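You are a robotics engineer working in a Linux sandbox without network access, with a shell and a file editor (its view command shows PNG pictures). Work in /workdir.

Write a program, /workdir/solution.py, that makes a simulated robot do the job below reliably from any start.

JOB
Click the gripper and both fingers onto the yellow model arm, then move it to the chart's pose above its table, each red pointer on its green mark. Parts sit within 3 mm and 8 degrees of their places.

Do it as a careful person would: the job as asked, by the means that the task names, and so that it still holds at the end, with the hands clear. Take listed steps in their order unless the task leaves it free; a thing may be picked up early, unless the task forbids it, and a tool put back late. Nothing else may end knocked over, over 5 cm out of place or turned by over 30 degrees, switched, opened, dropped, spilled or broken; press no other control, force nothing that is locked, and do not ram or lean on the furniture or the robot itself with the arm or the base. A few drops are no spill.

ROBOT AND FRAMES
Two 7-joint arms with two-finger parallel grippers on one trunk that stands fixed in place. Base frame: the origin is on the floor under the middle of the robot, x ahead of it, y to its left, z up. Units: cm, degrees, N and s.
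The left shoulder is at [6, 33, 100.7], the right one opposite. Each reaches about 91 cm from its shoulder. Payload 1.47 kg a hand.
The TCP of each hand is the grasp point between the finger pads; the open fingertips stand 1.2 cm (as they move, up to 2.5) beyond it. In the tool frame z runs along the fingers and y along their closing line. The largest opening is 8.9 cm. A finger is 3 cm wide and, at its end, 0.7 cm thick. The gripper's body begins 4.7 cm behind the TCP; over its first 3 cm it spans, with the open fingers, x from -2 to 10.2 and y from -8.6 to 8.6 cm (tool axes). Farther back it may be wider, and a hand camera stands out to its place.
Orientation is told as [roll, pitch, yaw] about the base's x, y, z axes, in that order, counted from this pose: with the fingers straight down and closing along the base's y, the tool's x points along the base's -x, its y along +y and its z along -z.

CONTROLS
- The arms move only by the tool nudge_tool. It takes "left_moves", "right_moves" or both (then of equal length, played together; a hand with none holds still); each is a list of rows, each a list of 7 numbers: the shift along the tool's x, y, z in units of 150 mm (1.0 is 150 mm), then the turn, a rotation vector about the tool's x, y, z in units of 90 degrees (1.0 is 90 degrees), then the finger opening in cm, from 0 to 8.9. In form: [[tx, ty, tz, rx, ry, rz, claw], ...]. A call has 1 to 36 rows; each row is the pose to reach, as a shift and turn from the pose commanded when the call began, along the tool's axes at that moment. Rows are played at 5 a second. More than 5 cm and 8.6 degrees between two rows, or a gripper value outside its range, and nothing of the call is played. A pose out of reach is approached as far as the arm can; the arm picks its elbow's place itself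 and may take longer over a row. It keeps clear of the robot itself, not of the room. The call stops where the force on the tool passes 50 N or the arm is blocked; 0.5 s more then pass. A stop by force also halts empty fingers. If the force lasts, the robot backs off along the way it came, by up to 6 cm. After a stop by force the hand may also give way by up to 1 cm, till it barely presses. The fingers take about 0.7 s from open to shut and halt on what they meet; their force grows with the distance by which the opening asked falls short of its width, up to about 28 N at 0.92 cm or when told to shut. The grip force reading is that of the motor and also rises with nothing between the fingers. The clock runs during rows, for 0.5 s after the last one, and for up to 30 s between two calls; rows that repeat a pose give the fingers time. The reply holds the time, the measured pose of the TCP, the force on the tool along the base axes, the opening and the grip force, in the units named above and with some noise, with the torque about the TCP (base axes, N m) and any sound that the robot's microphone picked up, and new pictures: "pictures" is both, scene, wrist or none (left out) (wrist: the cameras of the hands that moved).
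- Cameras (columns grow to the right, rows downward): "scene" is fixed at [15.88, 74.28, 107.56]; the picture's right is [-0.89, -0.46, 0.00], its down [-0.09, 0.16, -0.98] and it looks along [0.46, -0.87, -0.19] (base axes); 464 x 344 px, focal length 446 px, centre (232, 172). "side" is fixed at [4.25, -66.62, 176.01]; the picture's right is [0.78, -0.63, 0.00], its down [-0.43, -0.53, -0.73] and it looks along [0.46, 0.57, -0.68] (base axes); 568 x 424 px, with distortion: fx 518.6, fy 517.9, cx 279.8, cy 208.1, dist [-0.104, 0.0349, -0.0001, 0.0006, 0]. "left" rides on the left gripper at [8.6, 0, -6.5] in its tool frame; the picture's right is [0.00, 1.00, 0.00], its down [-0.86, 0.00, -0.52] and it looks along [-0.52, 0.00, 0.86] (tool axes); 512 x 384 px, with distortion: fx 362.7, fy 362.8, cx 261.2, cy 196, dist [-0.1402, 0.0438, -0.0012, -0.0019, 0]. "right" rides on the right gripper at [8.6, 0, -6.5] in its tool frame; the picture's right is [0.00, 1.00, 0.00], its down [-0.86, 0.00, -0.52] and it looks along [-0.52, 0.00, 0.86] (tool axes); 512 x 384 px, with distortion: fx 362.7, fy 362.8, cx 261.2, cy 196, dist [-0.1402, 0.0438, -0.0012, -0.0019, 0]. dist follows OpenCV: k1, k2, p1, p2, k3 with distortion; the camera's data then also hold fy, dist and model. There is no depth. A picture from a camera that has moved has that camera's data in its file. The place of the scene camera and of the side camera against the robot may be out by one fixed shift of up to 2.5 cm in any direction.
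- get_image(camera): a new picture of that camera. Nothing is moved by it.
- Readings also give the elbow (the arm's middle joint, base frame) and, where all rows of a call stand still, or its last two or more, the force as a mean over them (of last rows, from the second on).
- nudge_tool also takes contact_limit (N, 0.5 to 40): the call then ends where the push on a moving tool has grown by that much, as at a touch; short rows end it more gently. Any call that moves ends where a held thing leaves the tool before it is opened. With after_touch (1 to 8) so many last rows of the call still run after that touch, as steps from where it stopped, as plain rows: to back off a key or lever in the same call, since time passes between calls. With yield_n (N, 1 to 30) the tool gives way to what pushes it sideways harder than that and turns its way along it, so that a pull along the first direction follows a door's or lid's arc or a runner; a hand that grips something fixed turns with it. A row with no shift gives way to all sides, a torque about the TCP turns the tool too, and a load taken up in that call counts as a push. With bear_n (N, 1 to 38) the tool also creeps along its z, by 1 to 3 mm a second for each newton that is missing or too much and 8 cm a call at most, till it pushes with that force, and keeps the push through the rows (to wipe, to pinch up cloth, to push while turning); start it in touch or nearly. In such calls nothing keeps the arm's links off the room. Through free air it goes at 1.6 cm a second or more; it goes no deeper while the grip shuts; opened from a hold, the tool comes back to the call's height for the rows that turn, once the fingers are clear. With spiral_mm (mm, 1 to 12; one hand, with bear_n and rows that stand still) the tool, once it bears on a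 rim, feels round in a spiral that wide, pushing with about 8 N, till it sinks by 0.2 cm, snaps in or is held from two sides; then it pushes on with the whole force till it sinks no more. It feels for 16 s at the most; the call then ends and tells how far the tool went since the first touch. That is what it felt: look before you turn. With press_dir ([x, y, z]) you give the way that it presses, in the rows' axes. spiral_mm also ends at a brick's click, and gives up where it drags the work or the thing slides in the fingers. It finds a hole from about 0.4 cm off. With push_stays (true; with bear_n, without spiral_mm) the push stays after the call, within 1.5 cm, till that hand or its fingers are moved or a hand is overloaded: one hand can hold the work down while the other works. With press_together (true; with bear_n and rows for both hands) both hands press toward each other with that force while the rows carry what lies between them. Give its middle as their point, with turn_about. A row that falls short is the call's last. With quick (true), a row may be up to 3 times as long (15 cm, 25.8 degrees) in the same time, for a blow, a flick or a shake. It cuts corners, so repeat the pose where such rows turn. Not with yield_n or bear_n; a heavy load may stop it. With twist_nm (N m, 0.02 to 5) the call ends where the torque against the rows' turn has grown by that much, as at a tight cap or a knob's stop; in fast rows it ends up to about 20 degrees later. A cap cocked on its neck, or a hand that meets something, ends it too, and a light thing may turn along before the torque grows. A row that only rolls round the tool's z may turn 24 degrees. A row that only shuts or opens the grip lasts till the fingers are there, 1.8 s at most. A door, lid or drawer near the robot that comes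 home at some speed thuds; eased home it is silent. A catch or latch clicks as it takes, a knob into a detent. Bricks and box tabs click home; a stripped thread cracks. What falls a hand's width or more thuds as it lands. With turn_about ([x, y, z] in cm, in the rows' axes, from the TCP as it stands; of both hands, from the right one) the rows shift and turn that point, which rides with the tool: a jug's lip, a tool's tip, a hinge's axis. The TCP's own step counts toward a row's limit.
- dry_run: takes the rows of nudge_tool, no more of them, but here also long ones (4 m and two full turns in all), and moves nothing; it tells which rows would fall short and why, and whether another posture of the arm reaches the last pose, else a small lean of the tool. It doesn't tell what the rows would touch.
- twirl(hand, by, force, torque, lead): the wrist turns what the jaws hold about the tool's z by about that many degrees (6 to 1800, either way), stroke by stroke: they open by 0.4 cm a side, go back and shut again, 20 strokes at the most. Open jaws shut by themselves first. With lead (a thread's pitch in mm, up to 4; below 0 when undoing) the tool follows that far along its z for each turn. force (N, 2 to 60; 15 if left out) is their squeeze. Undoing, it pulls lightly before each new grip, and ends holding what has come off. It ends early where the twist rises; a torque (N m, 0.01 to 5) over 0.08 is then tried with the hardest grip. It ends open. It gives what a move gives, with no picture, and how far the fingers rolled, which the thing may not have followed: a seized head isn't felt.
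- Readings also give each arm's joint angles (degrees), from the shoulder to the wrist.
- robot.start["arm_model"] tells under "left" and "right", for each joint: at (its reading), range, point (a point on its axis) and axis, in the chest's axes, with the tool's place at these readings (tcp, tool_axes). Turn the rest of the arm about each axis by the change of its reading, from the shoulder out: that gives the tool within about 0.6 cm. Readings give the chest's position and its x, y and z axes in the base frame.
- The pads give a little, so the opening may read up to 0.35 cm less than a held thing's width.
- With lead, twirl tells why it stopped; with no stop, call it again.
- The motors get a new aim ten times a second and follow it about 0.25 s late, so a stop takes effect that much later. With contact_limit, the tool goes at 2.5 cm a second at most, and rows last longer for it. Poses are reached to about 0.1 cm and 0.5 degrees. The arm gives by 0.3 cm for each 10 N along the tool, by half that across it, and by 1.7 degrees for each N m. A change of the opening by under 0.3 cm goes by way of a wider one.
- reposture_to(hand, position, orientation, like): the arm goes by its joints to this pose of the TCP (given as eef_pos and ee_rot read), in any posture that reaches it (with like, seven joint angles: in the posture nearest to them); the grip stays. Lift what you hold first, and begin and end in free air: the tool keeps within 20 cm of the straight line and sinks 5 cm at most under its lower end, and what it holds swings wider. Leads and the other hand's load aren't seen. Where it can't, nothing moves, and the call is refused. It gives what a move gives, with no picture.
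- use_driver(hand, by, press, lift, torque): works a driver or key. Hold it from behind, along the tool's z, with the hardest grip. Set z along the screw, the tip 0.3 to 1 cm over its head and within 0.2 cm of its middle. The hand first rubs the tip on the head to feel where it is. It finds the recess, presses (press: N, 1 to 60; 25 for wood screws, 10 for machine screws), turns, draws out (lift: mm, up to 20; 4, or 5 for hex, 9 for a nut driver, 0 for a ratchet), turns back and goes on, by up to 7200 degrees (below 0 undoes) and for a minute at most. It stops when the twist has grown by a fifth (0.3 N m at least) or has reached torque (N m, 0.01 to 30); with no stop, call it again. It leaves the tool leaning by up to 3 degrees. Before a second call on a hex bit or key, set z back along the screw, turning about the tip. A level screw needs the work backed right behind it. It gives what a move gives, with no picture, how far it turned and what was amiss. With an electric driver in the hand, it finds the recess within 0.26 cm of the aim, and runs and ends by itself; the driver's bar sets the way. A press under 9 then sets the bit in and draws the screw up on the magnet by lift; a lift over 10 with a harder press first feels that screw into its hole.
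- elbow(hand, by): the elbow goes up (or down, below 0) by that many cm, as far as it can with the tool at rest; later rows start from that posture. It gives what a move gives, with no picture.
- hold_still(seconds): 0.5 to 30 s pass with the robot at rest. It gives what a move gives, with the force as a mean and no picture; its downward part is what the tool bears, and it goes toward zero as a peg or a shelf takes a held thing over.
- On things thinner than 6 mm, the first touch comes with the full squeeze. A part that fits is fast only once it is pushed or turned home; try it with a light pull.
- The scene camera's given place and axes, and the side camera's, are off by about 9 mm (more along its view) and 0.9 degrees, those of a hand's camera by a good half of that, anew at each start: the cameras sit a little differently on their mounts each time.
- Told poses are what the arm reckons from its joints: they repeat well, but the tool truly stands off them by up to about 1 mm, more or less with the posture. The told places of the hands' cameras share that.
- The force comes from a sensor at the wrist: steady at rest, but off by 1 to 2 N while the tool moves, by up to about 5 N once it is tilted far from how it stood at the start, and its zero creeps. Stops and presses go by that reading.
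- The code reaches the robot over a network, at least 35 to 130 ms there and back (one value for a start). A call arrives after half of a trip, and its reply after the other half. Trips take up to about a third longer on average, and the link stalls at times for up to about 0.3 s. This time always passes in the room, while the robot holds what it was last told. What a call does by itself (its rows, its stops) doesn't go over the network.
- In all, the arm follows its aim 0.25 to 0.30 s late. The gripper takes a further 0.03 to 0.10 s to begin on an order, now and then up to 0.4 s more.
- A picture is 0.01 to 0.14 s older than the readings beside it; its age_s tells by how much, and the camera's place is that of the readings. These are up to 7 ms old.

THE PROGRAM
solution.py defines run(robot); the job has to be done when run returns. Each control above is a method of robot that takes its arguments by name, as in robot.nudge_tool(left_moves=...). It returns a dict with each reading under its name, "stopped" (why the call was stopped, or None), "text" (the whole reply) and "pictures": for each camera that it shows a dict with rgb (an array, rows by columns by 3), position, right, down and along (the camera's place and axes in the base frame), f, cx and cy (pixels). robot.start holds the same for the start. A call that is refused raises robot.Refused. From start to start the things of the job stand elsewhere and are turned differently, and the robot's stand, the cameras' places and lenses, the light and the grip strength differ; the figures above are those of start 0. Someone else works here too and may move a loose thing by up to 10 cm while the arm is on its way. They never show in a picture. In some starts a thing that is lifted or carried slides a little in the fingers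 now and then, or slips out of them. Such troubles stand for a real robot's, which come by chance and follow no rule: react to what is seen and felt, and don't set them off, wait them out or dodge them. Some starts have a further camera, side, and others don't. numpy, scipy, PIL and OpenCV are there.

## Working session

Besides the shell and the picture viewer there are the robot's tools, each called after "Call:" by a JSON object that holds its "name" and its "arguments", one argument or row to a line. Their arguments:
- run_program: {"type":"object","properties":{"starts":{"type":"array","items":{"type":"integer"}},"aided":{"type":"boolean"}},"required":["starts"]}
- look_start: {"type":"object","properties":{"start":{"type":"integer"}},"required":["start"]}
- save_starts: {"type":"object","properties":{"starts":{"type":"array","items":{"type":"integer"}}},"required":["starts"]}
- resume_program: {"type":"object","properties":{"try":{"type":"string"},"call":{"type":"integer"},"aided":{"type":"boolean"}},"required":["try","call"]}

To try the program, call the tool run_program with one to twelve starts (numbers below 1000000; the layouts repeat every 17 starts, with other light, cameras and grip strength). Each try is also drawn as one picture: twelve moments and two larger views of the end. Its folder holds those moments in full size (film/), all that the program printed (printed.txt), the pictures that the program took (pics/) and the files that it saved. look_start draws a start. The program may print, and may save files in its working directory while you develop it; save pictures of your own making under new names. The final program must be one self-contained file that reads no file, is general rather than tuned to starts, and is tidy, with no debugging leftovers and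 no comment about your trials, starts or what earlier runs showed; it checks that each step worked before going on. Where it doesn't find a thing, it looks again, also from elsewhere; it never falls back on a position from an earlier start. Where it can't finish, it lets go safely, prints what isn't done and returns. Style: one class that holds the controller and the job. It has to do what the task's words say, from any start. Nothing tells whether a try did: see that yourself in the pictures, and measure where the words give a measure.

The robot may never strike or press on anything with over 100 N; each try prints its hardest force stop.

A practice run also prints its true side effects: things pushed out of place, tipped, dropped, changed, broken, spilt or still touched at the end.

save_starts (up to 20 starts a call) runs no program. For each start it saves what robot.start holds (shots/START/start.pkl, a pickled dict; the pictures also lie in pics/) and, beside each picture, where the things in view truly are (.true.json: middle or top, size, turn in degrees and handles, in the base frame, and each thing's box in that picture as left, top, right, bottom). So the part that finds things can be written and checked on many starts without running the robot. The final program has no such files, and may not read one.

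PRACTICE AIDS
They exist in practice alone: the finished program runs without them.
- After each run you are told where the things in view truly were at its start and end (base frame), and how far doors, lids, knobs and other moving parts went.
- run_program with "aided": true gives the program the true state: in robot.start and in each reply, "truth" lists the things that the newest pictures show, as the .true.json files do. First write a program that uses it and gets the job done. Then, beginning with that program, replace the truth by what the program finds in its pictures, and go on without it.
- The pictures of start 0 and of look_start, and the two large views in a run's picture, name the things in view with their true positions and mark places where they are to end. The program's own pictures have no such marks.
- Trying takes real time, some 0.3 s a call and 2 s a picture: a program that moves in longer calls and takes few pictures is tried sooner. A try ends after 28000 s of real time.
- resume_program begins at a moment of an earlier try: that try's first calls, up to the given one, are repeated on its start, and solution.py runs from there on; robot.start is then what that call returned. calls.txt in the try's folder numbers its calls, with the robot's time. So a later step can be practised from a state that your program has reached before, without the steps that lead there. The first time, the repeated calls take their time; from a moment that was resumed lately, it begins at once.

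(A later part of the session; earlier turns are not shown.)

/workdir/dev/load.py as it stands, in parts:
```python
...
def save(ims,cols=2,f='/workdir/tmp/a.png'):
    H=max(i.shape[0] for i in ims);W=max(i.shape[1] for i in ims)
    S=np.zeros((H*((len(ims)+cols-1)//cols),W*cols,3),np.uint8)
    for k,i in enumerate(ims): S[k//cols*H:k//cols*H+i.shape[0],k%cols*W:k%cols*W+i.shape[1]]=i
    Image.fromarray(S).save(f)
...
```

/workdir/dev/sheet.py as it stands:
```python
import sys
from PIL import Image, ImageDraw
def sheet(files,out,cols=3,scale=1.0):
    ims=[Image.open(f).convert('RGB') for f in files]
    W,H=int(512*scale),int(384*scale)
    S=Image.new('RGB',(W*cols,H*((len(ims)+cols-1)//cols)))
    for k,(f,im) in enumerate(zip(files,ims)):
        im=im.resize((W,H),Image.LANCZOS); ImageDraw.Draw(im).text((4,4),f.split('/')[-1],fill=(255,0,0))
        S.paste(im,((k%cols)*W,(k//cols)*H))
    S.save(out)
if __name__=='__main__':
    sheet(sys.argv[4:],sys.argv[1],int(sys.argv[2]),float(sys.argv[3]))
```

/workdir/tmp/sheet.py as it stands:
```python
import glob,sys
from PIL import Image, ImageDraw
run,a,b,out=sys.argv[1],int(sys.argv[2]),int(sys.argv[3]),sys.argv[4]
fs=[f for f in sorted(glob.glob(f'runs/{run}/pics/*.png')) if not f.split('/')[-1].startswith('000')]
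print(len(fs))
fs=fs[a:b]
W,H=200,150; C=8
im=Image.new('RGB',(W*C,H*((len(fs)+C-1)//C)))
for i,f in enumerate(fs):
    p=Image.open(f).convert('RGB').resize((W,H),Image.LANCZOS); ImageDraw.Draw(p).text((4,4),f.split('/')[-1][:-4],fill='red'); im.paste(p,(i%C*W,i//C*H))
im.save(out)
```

View /workdir/runs/037_start118/film.png

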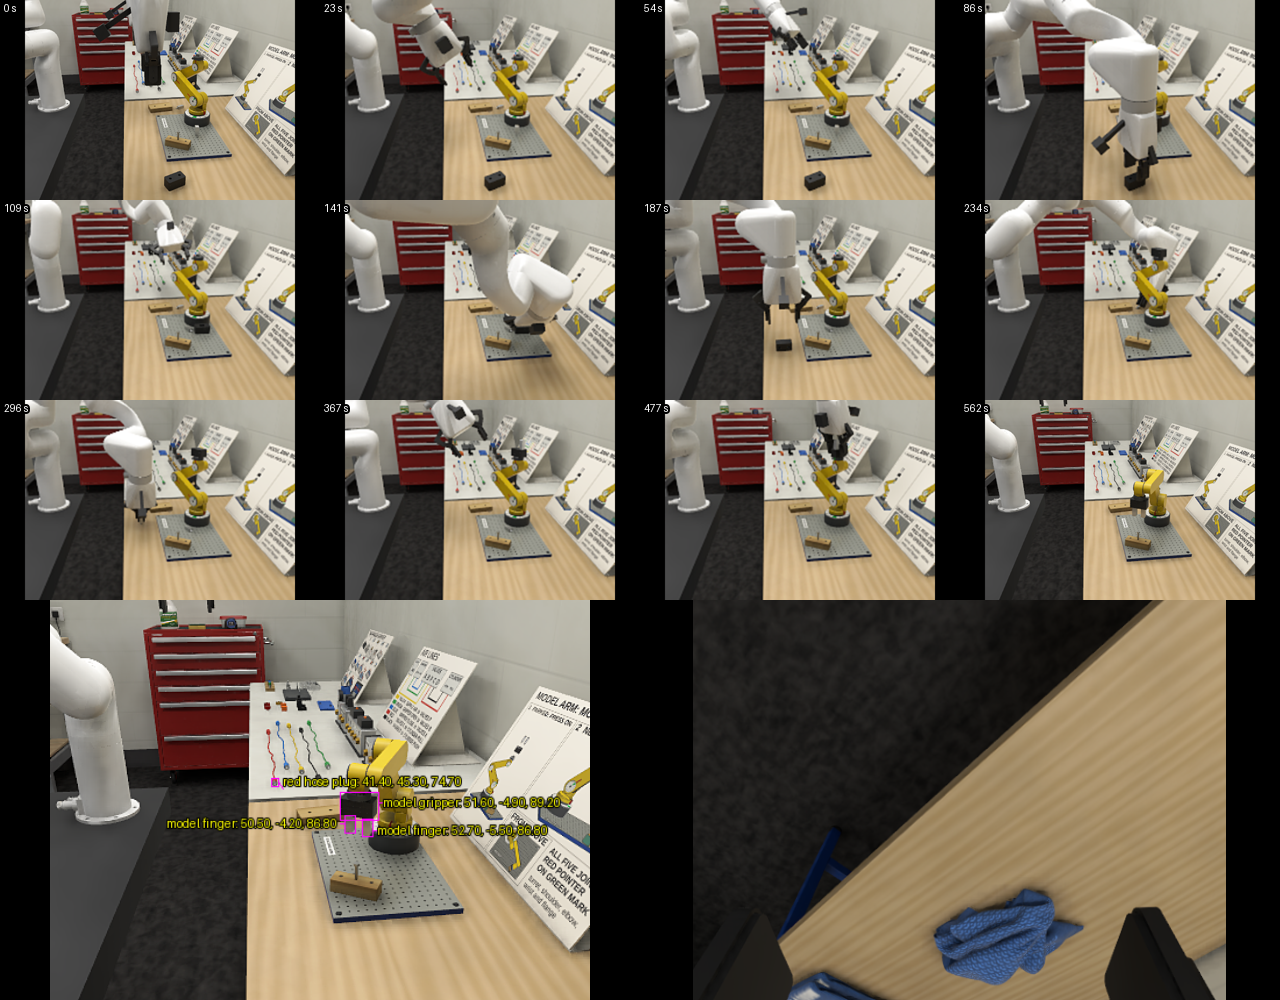

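```bash
cd /workdir; python3 tmp/sheet.py 037_start118 0 200 tmp/s118.png; ls runs/037_start118/pics | grep png | tr '\n' ' '; echo; sed -n 1,200p runs/037_start118/calls.txt | cut -c1-160
```

```text
60
000_left.png 000_right.png 000_scene.png 000_side.png 008_right.png 012_right.png 016_right.png 021_right.png 025_right.png 032_left.png 044_left.png 053_left.png 058_left.png 061_left.png 065_left.png 069_left.png 074_left.png 078_left.png 093_left.png 097_left.png 104_left.png 108_left.png 113_left.png 121_right.png 125_right.png 142_right.png 145_right.png 150_right.png 158_left.png 161_left.png 170_left.png 177_left.png 187_left.png 190_left.png 212_right.png 215_right.png 219_right.png 226_left.png 229_left.png 238_left.png 245_left.png 250_right.png 253_right.png 257_right.png 262_right.png 265_right.png 271_left.png 282_left.png 286_left.png 289_left.png 294_left.png 301_right.png 305_right.png 317_right.png 320_right.png 324_right.png 335_left.png 338_left.png 347_left.png 354_left.png 391_left.png 394_left.png 412_right.png 416_right.png 
1 1.3 s nudge_tool
2 2.6 s nudge_tool
3 5.0 s reposture_to
4 6.6 s reposture_to
5 7.8 s nudge_tool
6 8.6 s nudge_tool
7 8.7 s get_image
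8 10.0 s reposture_to
9 10.8 s nudge_tool
10 10.8 s get_image
11 12.8 s reposture_to
12 14.8 s reposture_to
13 15.6 s nudge_tool
14 15.6 s get_image
15 17.7 s reposture_to
16 19.9 s reposture_to
17 20.7 s nudge_tool
18 20.8 s get_image
19 22.6 s reposture_to
20 23.4 s nudge_tool
21 23.5 s get_image
22 25.4 s reposture_to
23 27.9 s reposture_to
24 30.4 s reposture_to
25 32.4 s nudge_tool
26 33.2 s nudge_tool
27 33.3 s get_image
28 34.9 s reposture_to
29 36.4 s reposture_to
30 37.9 s reposture_to
31 39.4 s reposture_to
32 40.9 s reposture_to
33 42.4 s reposture_to
34 43.8 s reposture_to
35 45.3 s reposture_to
36 46.1 s nudge_tool
37 46.2 s get_image
38 47.5 s reposture_to
39 49.2 s reposture_to
40 50.7 s reposture_to
41 52.2 s reposture_to
42 53.8 s reposture_to
43 54.6 s nudge_tool
44 54.6 s get_image
45 56.5 s reposture_to
46 58.3 s reposture_to
47 59.1 s nudge_tool
48 59.1 s get_image
49 61.1 s reposture_to
50 61.9 s nudge_tool
51 62.0 s get_image
52 72.9 s reposture_to
53 73.7 s nudge_tool
54 73.7 s get_image
55 75.5 s reposture_to
56 77.0 s reposture_to
57 77.7 s nudge_tool
58 77.8 s get_image
59 79.9 s reposture_to
60 81.4 s nudge_tool
61 82.2 s nudge_tool
62 82.3 s get_image
63 85.5 s nudge_tool
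64 86.3 s nudge_tool
65 86.4 s get_image
66 88.5 s nudge_tool
67 89.9 s nudge_tool
68 92.1 s nudge_tool
69 94.6 s reposture_to
70 96.3 s nudge_tool
71 97.1 s nudge_tool
72 99.2 s reposture_to
73 101.0 s reposture_to
74 102.0 s reposture_to
75 103.6 s nudge_tool
76 104.4 s nudge_tool
77 104.4 s get_image
78 105.7 s reposture_to
79 107.4 s reposture_to
80 108.2 s nudge_tool
81 108.2 s get_image
82 109.5 s reposture_to
83 110.8 s reposture_to
84 112.2 s reposture_to
85 113.2 s reposture_to
86 114.0 s nudge_tool
87 114.0 s get_image
88 117.5 s reposture_to
89 118.3 s nudge_tool
90 118.4 s get_image
91 120.7 s reposture_to
92 122.2 s reposture_to
93 123.8 s nudge_tool
94 123.8 s get_image
95 128.4 s reposture_to
96 130.7 s reposture_to
97 133.3 s reposture_to
98 135.2 s reposture_to
99 136.6 s nudge_tool
100 137.4 s nudge_tool
101 137.6 s get_image
102 140.6 s nudge_tool
103 141.4 s nudge_tool
104 141.4 s get_image
105 143.6 s nudge_tool
106 145.2 s nudge_tool
107 147.4 s nudge_tool
108 149.2 s reposture_to
109 150.6 s reposture_to
110 152.2 s reposture_to
111 158.0 s nudge_tool
112 159.4 s nudge_tool
113 161.2 s nudge_tool
114 163.0 s reposture_to
115 164.8 s reposture_to
116 166.2 s nudge_tool
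117 167.0 s nudge_tool
118 167.0 s get_image
119 169.0 s reposture_to
120 169.8 s nudge_tool
121 169.8 s get_image
122 172.4 s reposture_to
123 174.8 s reposture_to
124 176.4 s nudge_tool
125 176.5 s get_image
126 179.9 s reposture_to
127 181.4 s reposture_to
128 182.9 s reposture_to
129 184.4 s reposture_to
130 186.6 s nudge_tool
131 187.4 s nudge_tool
132 187.4 s get_image
133 190.7 s nudge_tool
134 191.4 s nudge_tool
135 191.5 s get_image
136 193.4 s nudge_tool
137 195.0 s nudge_tool
138 197.2 s nudge_tool
139 199.2 s reposture_to
140 202.0 s reposture_to
141 203.3 s reposture_to
142 204.1 s nudge_tool
143 204.2 s get_image
144 206.5 s nudge_tool
145 210.1 s nudge_tool
146 211.9 s nudge_tool
147 213.3 s nudge_tool
148 214.1 s nudge_tool
149 214.2 s get_image
150 216.9 s reposture_to
151 218.6 s reposture_to
152 220.2 s reposture_to
153 221.9 s reposture_to
154 223.6 s reposture_to
155 224.6 s reposture_to
156 226.2 s nudge_tool
157 227.0 s nudge_tool
158 227.0 s get_image
159 230.1 s nudge_tool
160 230.9 s nudge_tool
161 230.9 s get_image
162 232.8 s nudge_tool
163 234.2 s nudge_tool
164 236.4 s nudge_tool
165 239.6 s reposture_to
166 241.5 s reposture_to
167 244.0 s reposture_to
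168 244.8 s reposture_to
169 250.7 s nudge_tool
170 252.1 s nudge_tool
171 253.9 s nudge_tool
172 255.2 s reposture_to
173 257.2 s reposture_to
174 259.2 s reposture_to
175 261.2 s reposture_to
176 263.2 s reposture_to
177 265.5 s reposture_to
178 267.0 s reposture_to
179 268.6 s nudge_tool
180 268.7 s get_image
181 270.7 s reposture_to
182 271.5 s nudge_tool
183 271.6 s get_image
184 274.1 s reposture_to
185 276.6 s reposture_to
186 278.1 s nudge_tool
187 278.2 s get_image
188 281.4 s reposture_to
189 283.0 s reposture_to
190 285.4 s reposture_to
191 286.9 s reposture_to
192 287.7 s nudge_tool
193 287.8 s get_image
194 291.8 s nudge_tool
195 292.6 s nudge_tool
196 292.7 s get_image
197 294.6 s nudge_tool
198 296.2 s nudge_tool
199 298.4 s nudge_tool
200 300.2 s reposture_to
```

View /workdir/tmp/s118.png

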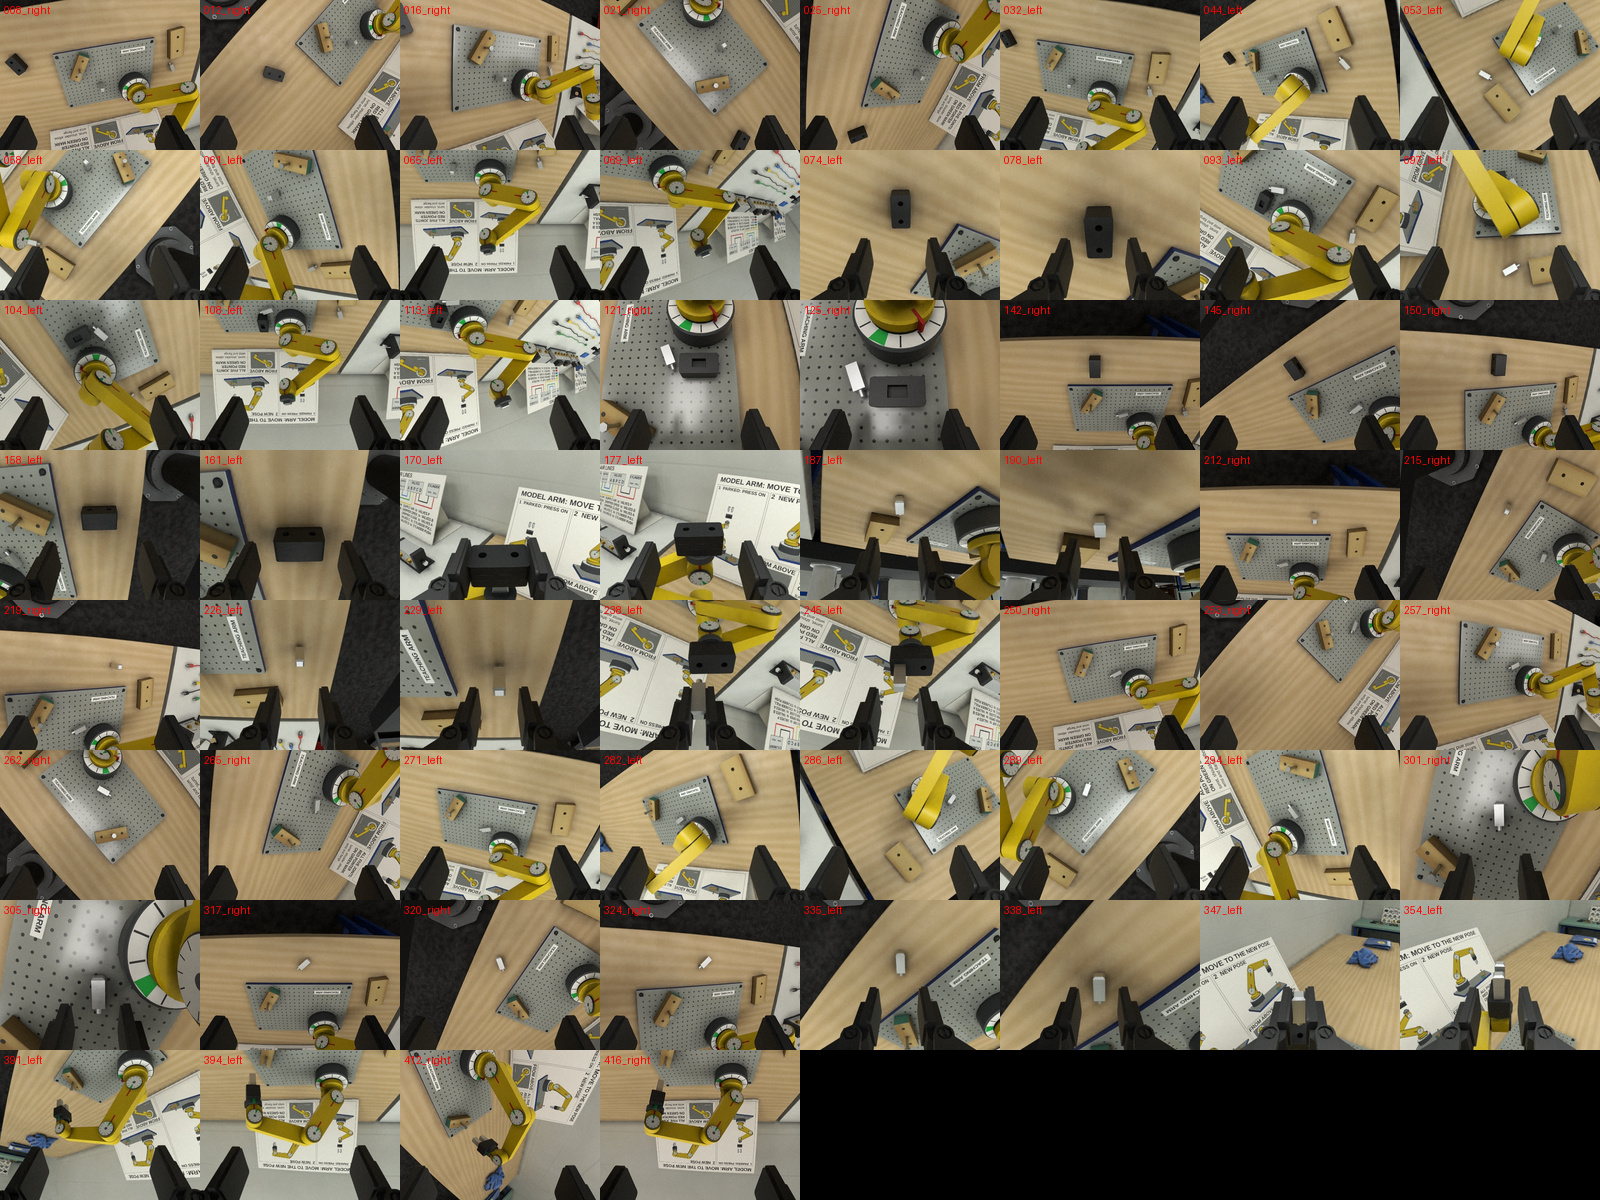

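```bash
cd /workdir; python3 - <<'E'
from PIL import Image, ImageDraw
fs=['008_right','021_right','061_left','093_left','121_right','262_right']
im=Image.new('RGB',(512*3,384*2))
for i,f in enumerate(fs):
    p=Image.open(f'runs/037_start118/pics/{f}.png').convert('RGB'); ImageDraw.Draw(p).text((4,4),f,fill='red'); im.paste(p,(i%3*512,i//3*384))
im.save('tmp/s118b.png')
E
for d in runs/036_* runs/037_*; do echo "$d $(ls $d/pics/*.png | grep -v /000_ | wc -l) $(wc -l < $d/calls.txt) $(cmp -s $d/solution.py solution.py && echo same) $(tail -1 $d/printed.txt)"; done; python3 -m py_compile solution.py && echo ok; grep -nE "open\(|pickle|imread|truth|np\.load" solution.py
```

```text
runs/036_start100 26 151 same Done: parts mounted, all pointers on their marks.
runs/036_start101 31 190 same Done: parts mounted, all pointers on their marks.
runs/036_start102 31 183 same Done: parts mounted, all pointers on their marks.
runs/036_start103 26 168 same Done: parts mounted, all pointers on their marks.
runs/036_start104 27 154 same Done: parts mounted, all pointers on their marks.
runs/036_start105 26 157 same Done: parts mounted, all pointers on their marks.
runs/036_start106 27 161 same Done: parts mounted, all pointers on their marks.
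runs/036_start107 26 150 same Done: parts mounted, all pointers on their marks.
runs/036_start96 26 165 same Done: parts mounted, all pointers on their marks.
runs/036_start97 26 149 same Done: parts mounted, all pointers on their marks.
runs/036_start98 41 226 same Done: parts mounted, all pointers on their marks.
runs/036_start99 26 148 same Done: parts mounted, all pointers on their marks.
runs/037_start108 26 144 same Done: parts mounted, all pointers on their marks.
runs/037_start109 26 151 same Done: parts mounted, all pointers on their marks.
runs/037_start110 28 183 same Done: parts mounted, all pointers on their marks.
runs/037_start111 26 161 same Done: parts mounted, all pointers on their marks.
runs/037_start112 26 169 same Done: parts mounted, all pointers on their marks.
runs/037_start118 60 370 same Done: parts mounted, all pointers on their marks.
runs/037_start119 32 190 same Done: parts mounted, all pointers on their marks.
ok
```

View /workdir/tmp/s118b.png

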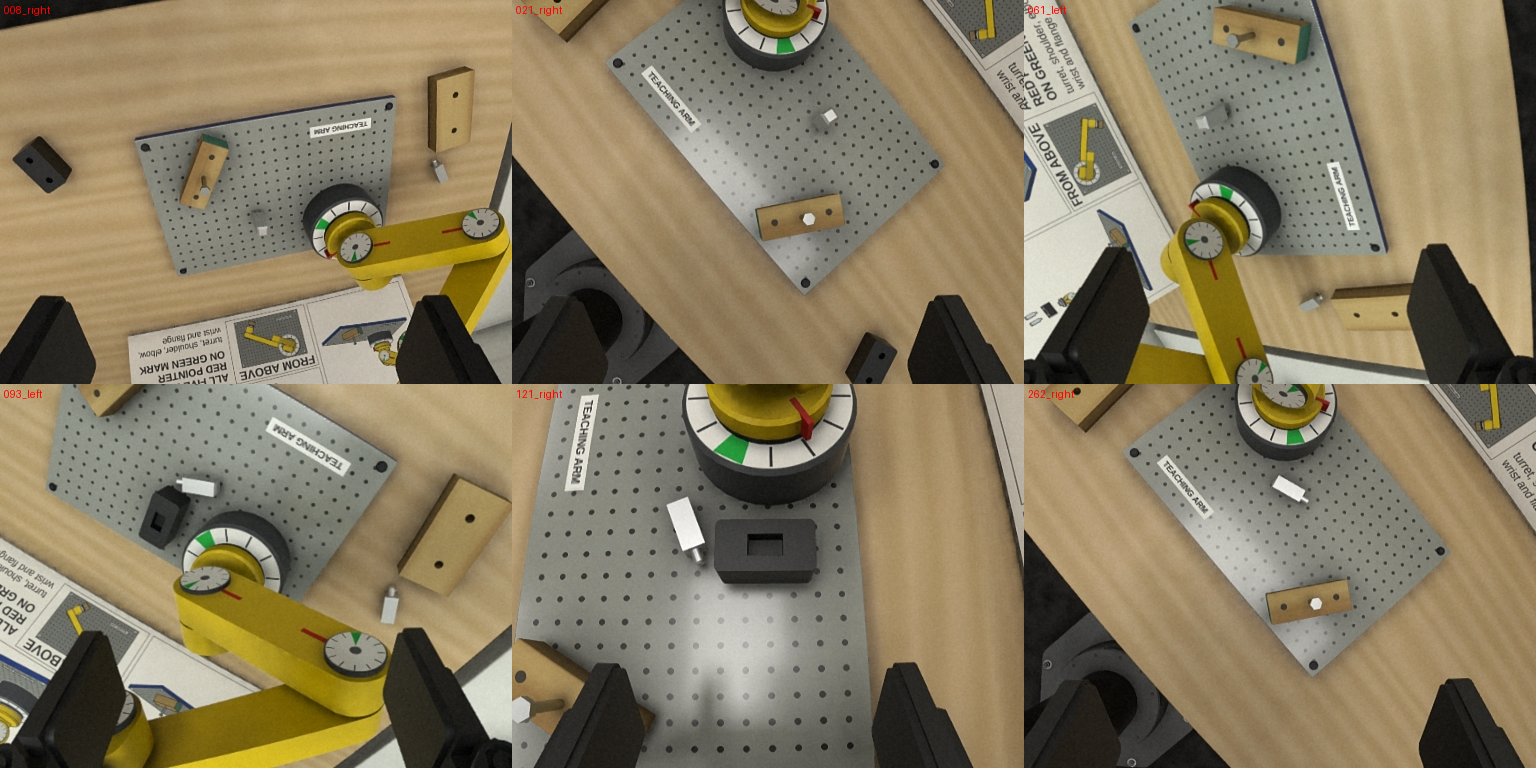

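```bash
cd /workdir; python3 tmp/sheet.py 037_start119 0 200 tmp/s119.png; python3 tmp/sheet.py 037_start110 0 200 tmp/s110.png; python3 - <<'E'
from PIL import Image
a=Image.open('tmp/s119.png'); b=Image.open('tmp/s110.png')
im=Image.new('RGB',(a.width,a.height+b.height+20),'white'); im.paste(a,(0,0)); im.paste(b,(0,a.height+20)); im.save('tmp/s119_110.png')
E
```

```text
32
28
```

View /workdir/tmp/s119_110.png

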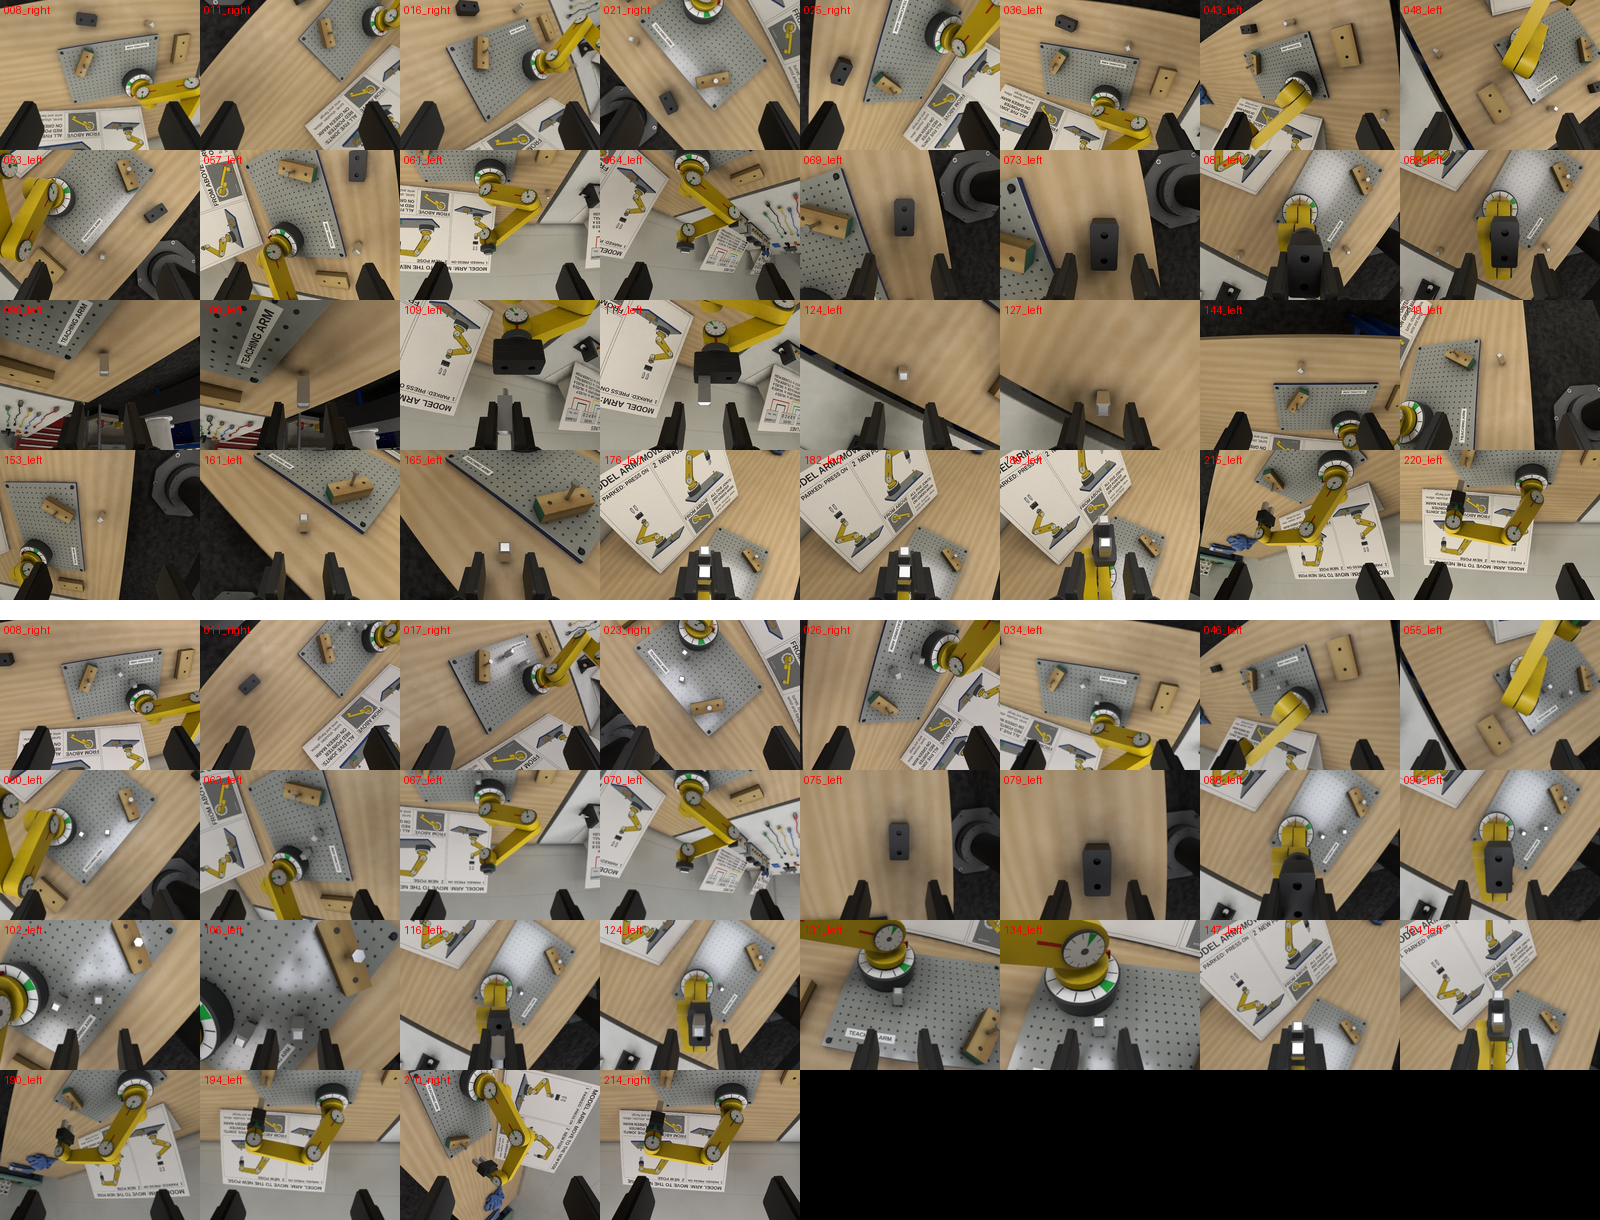

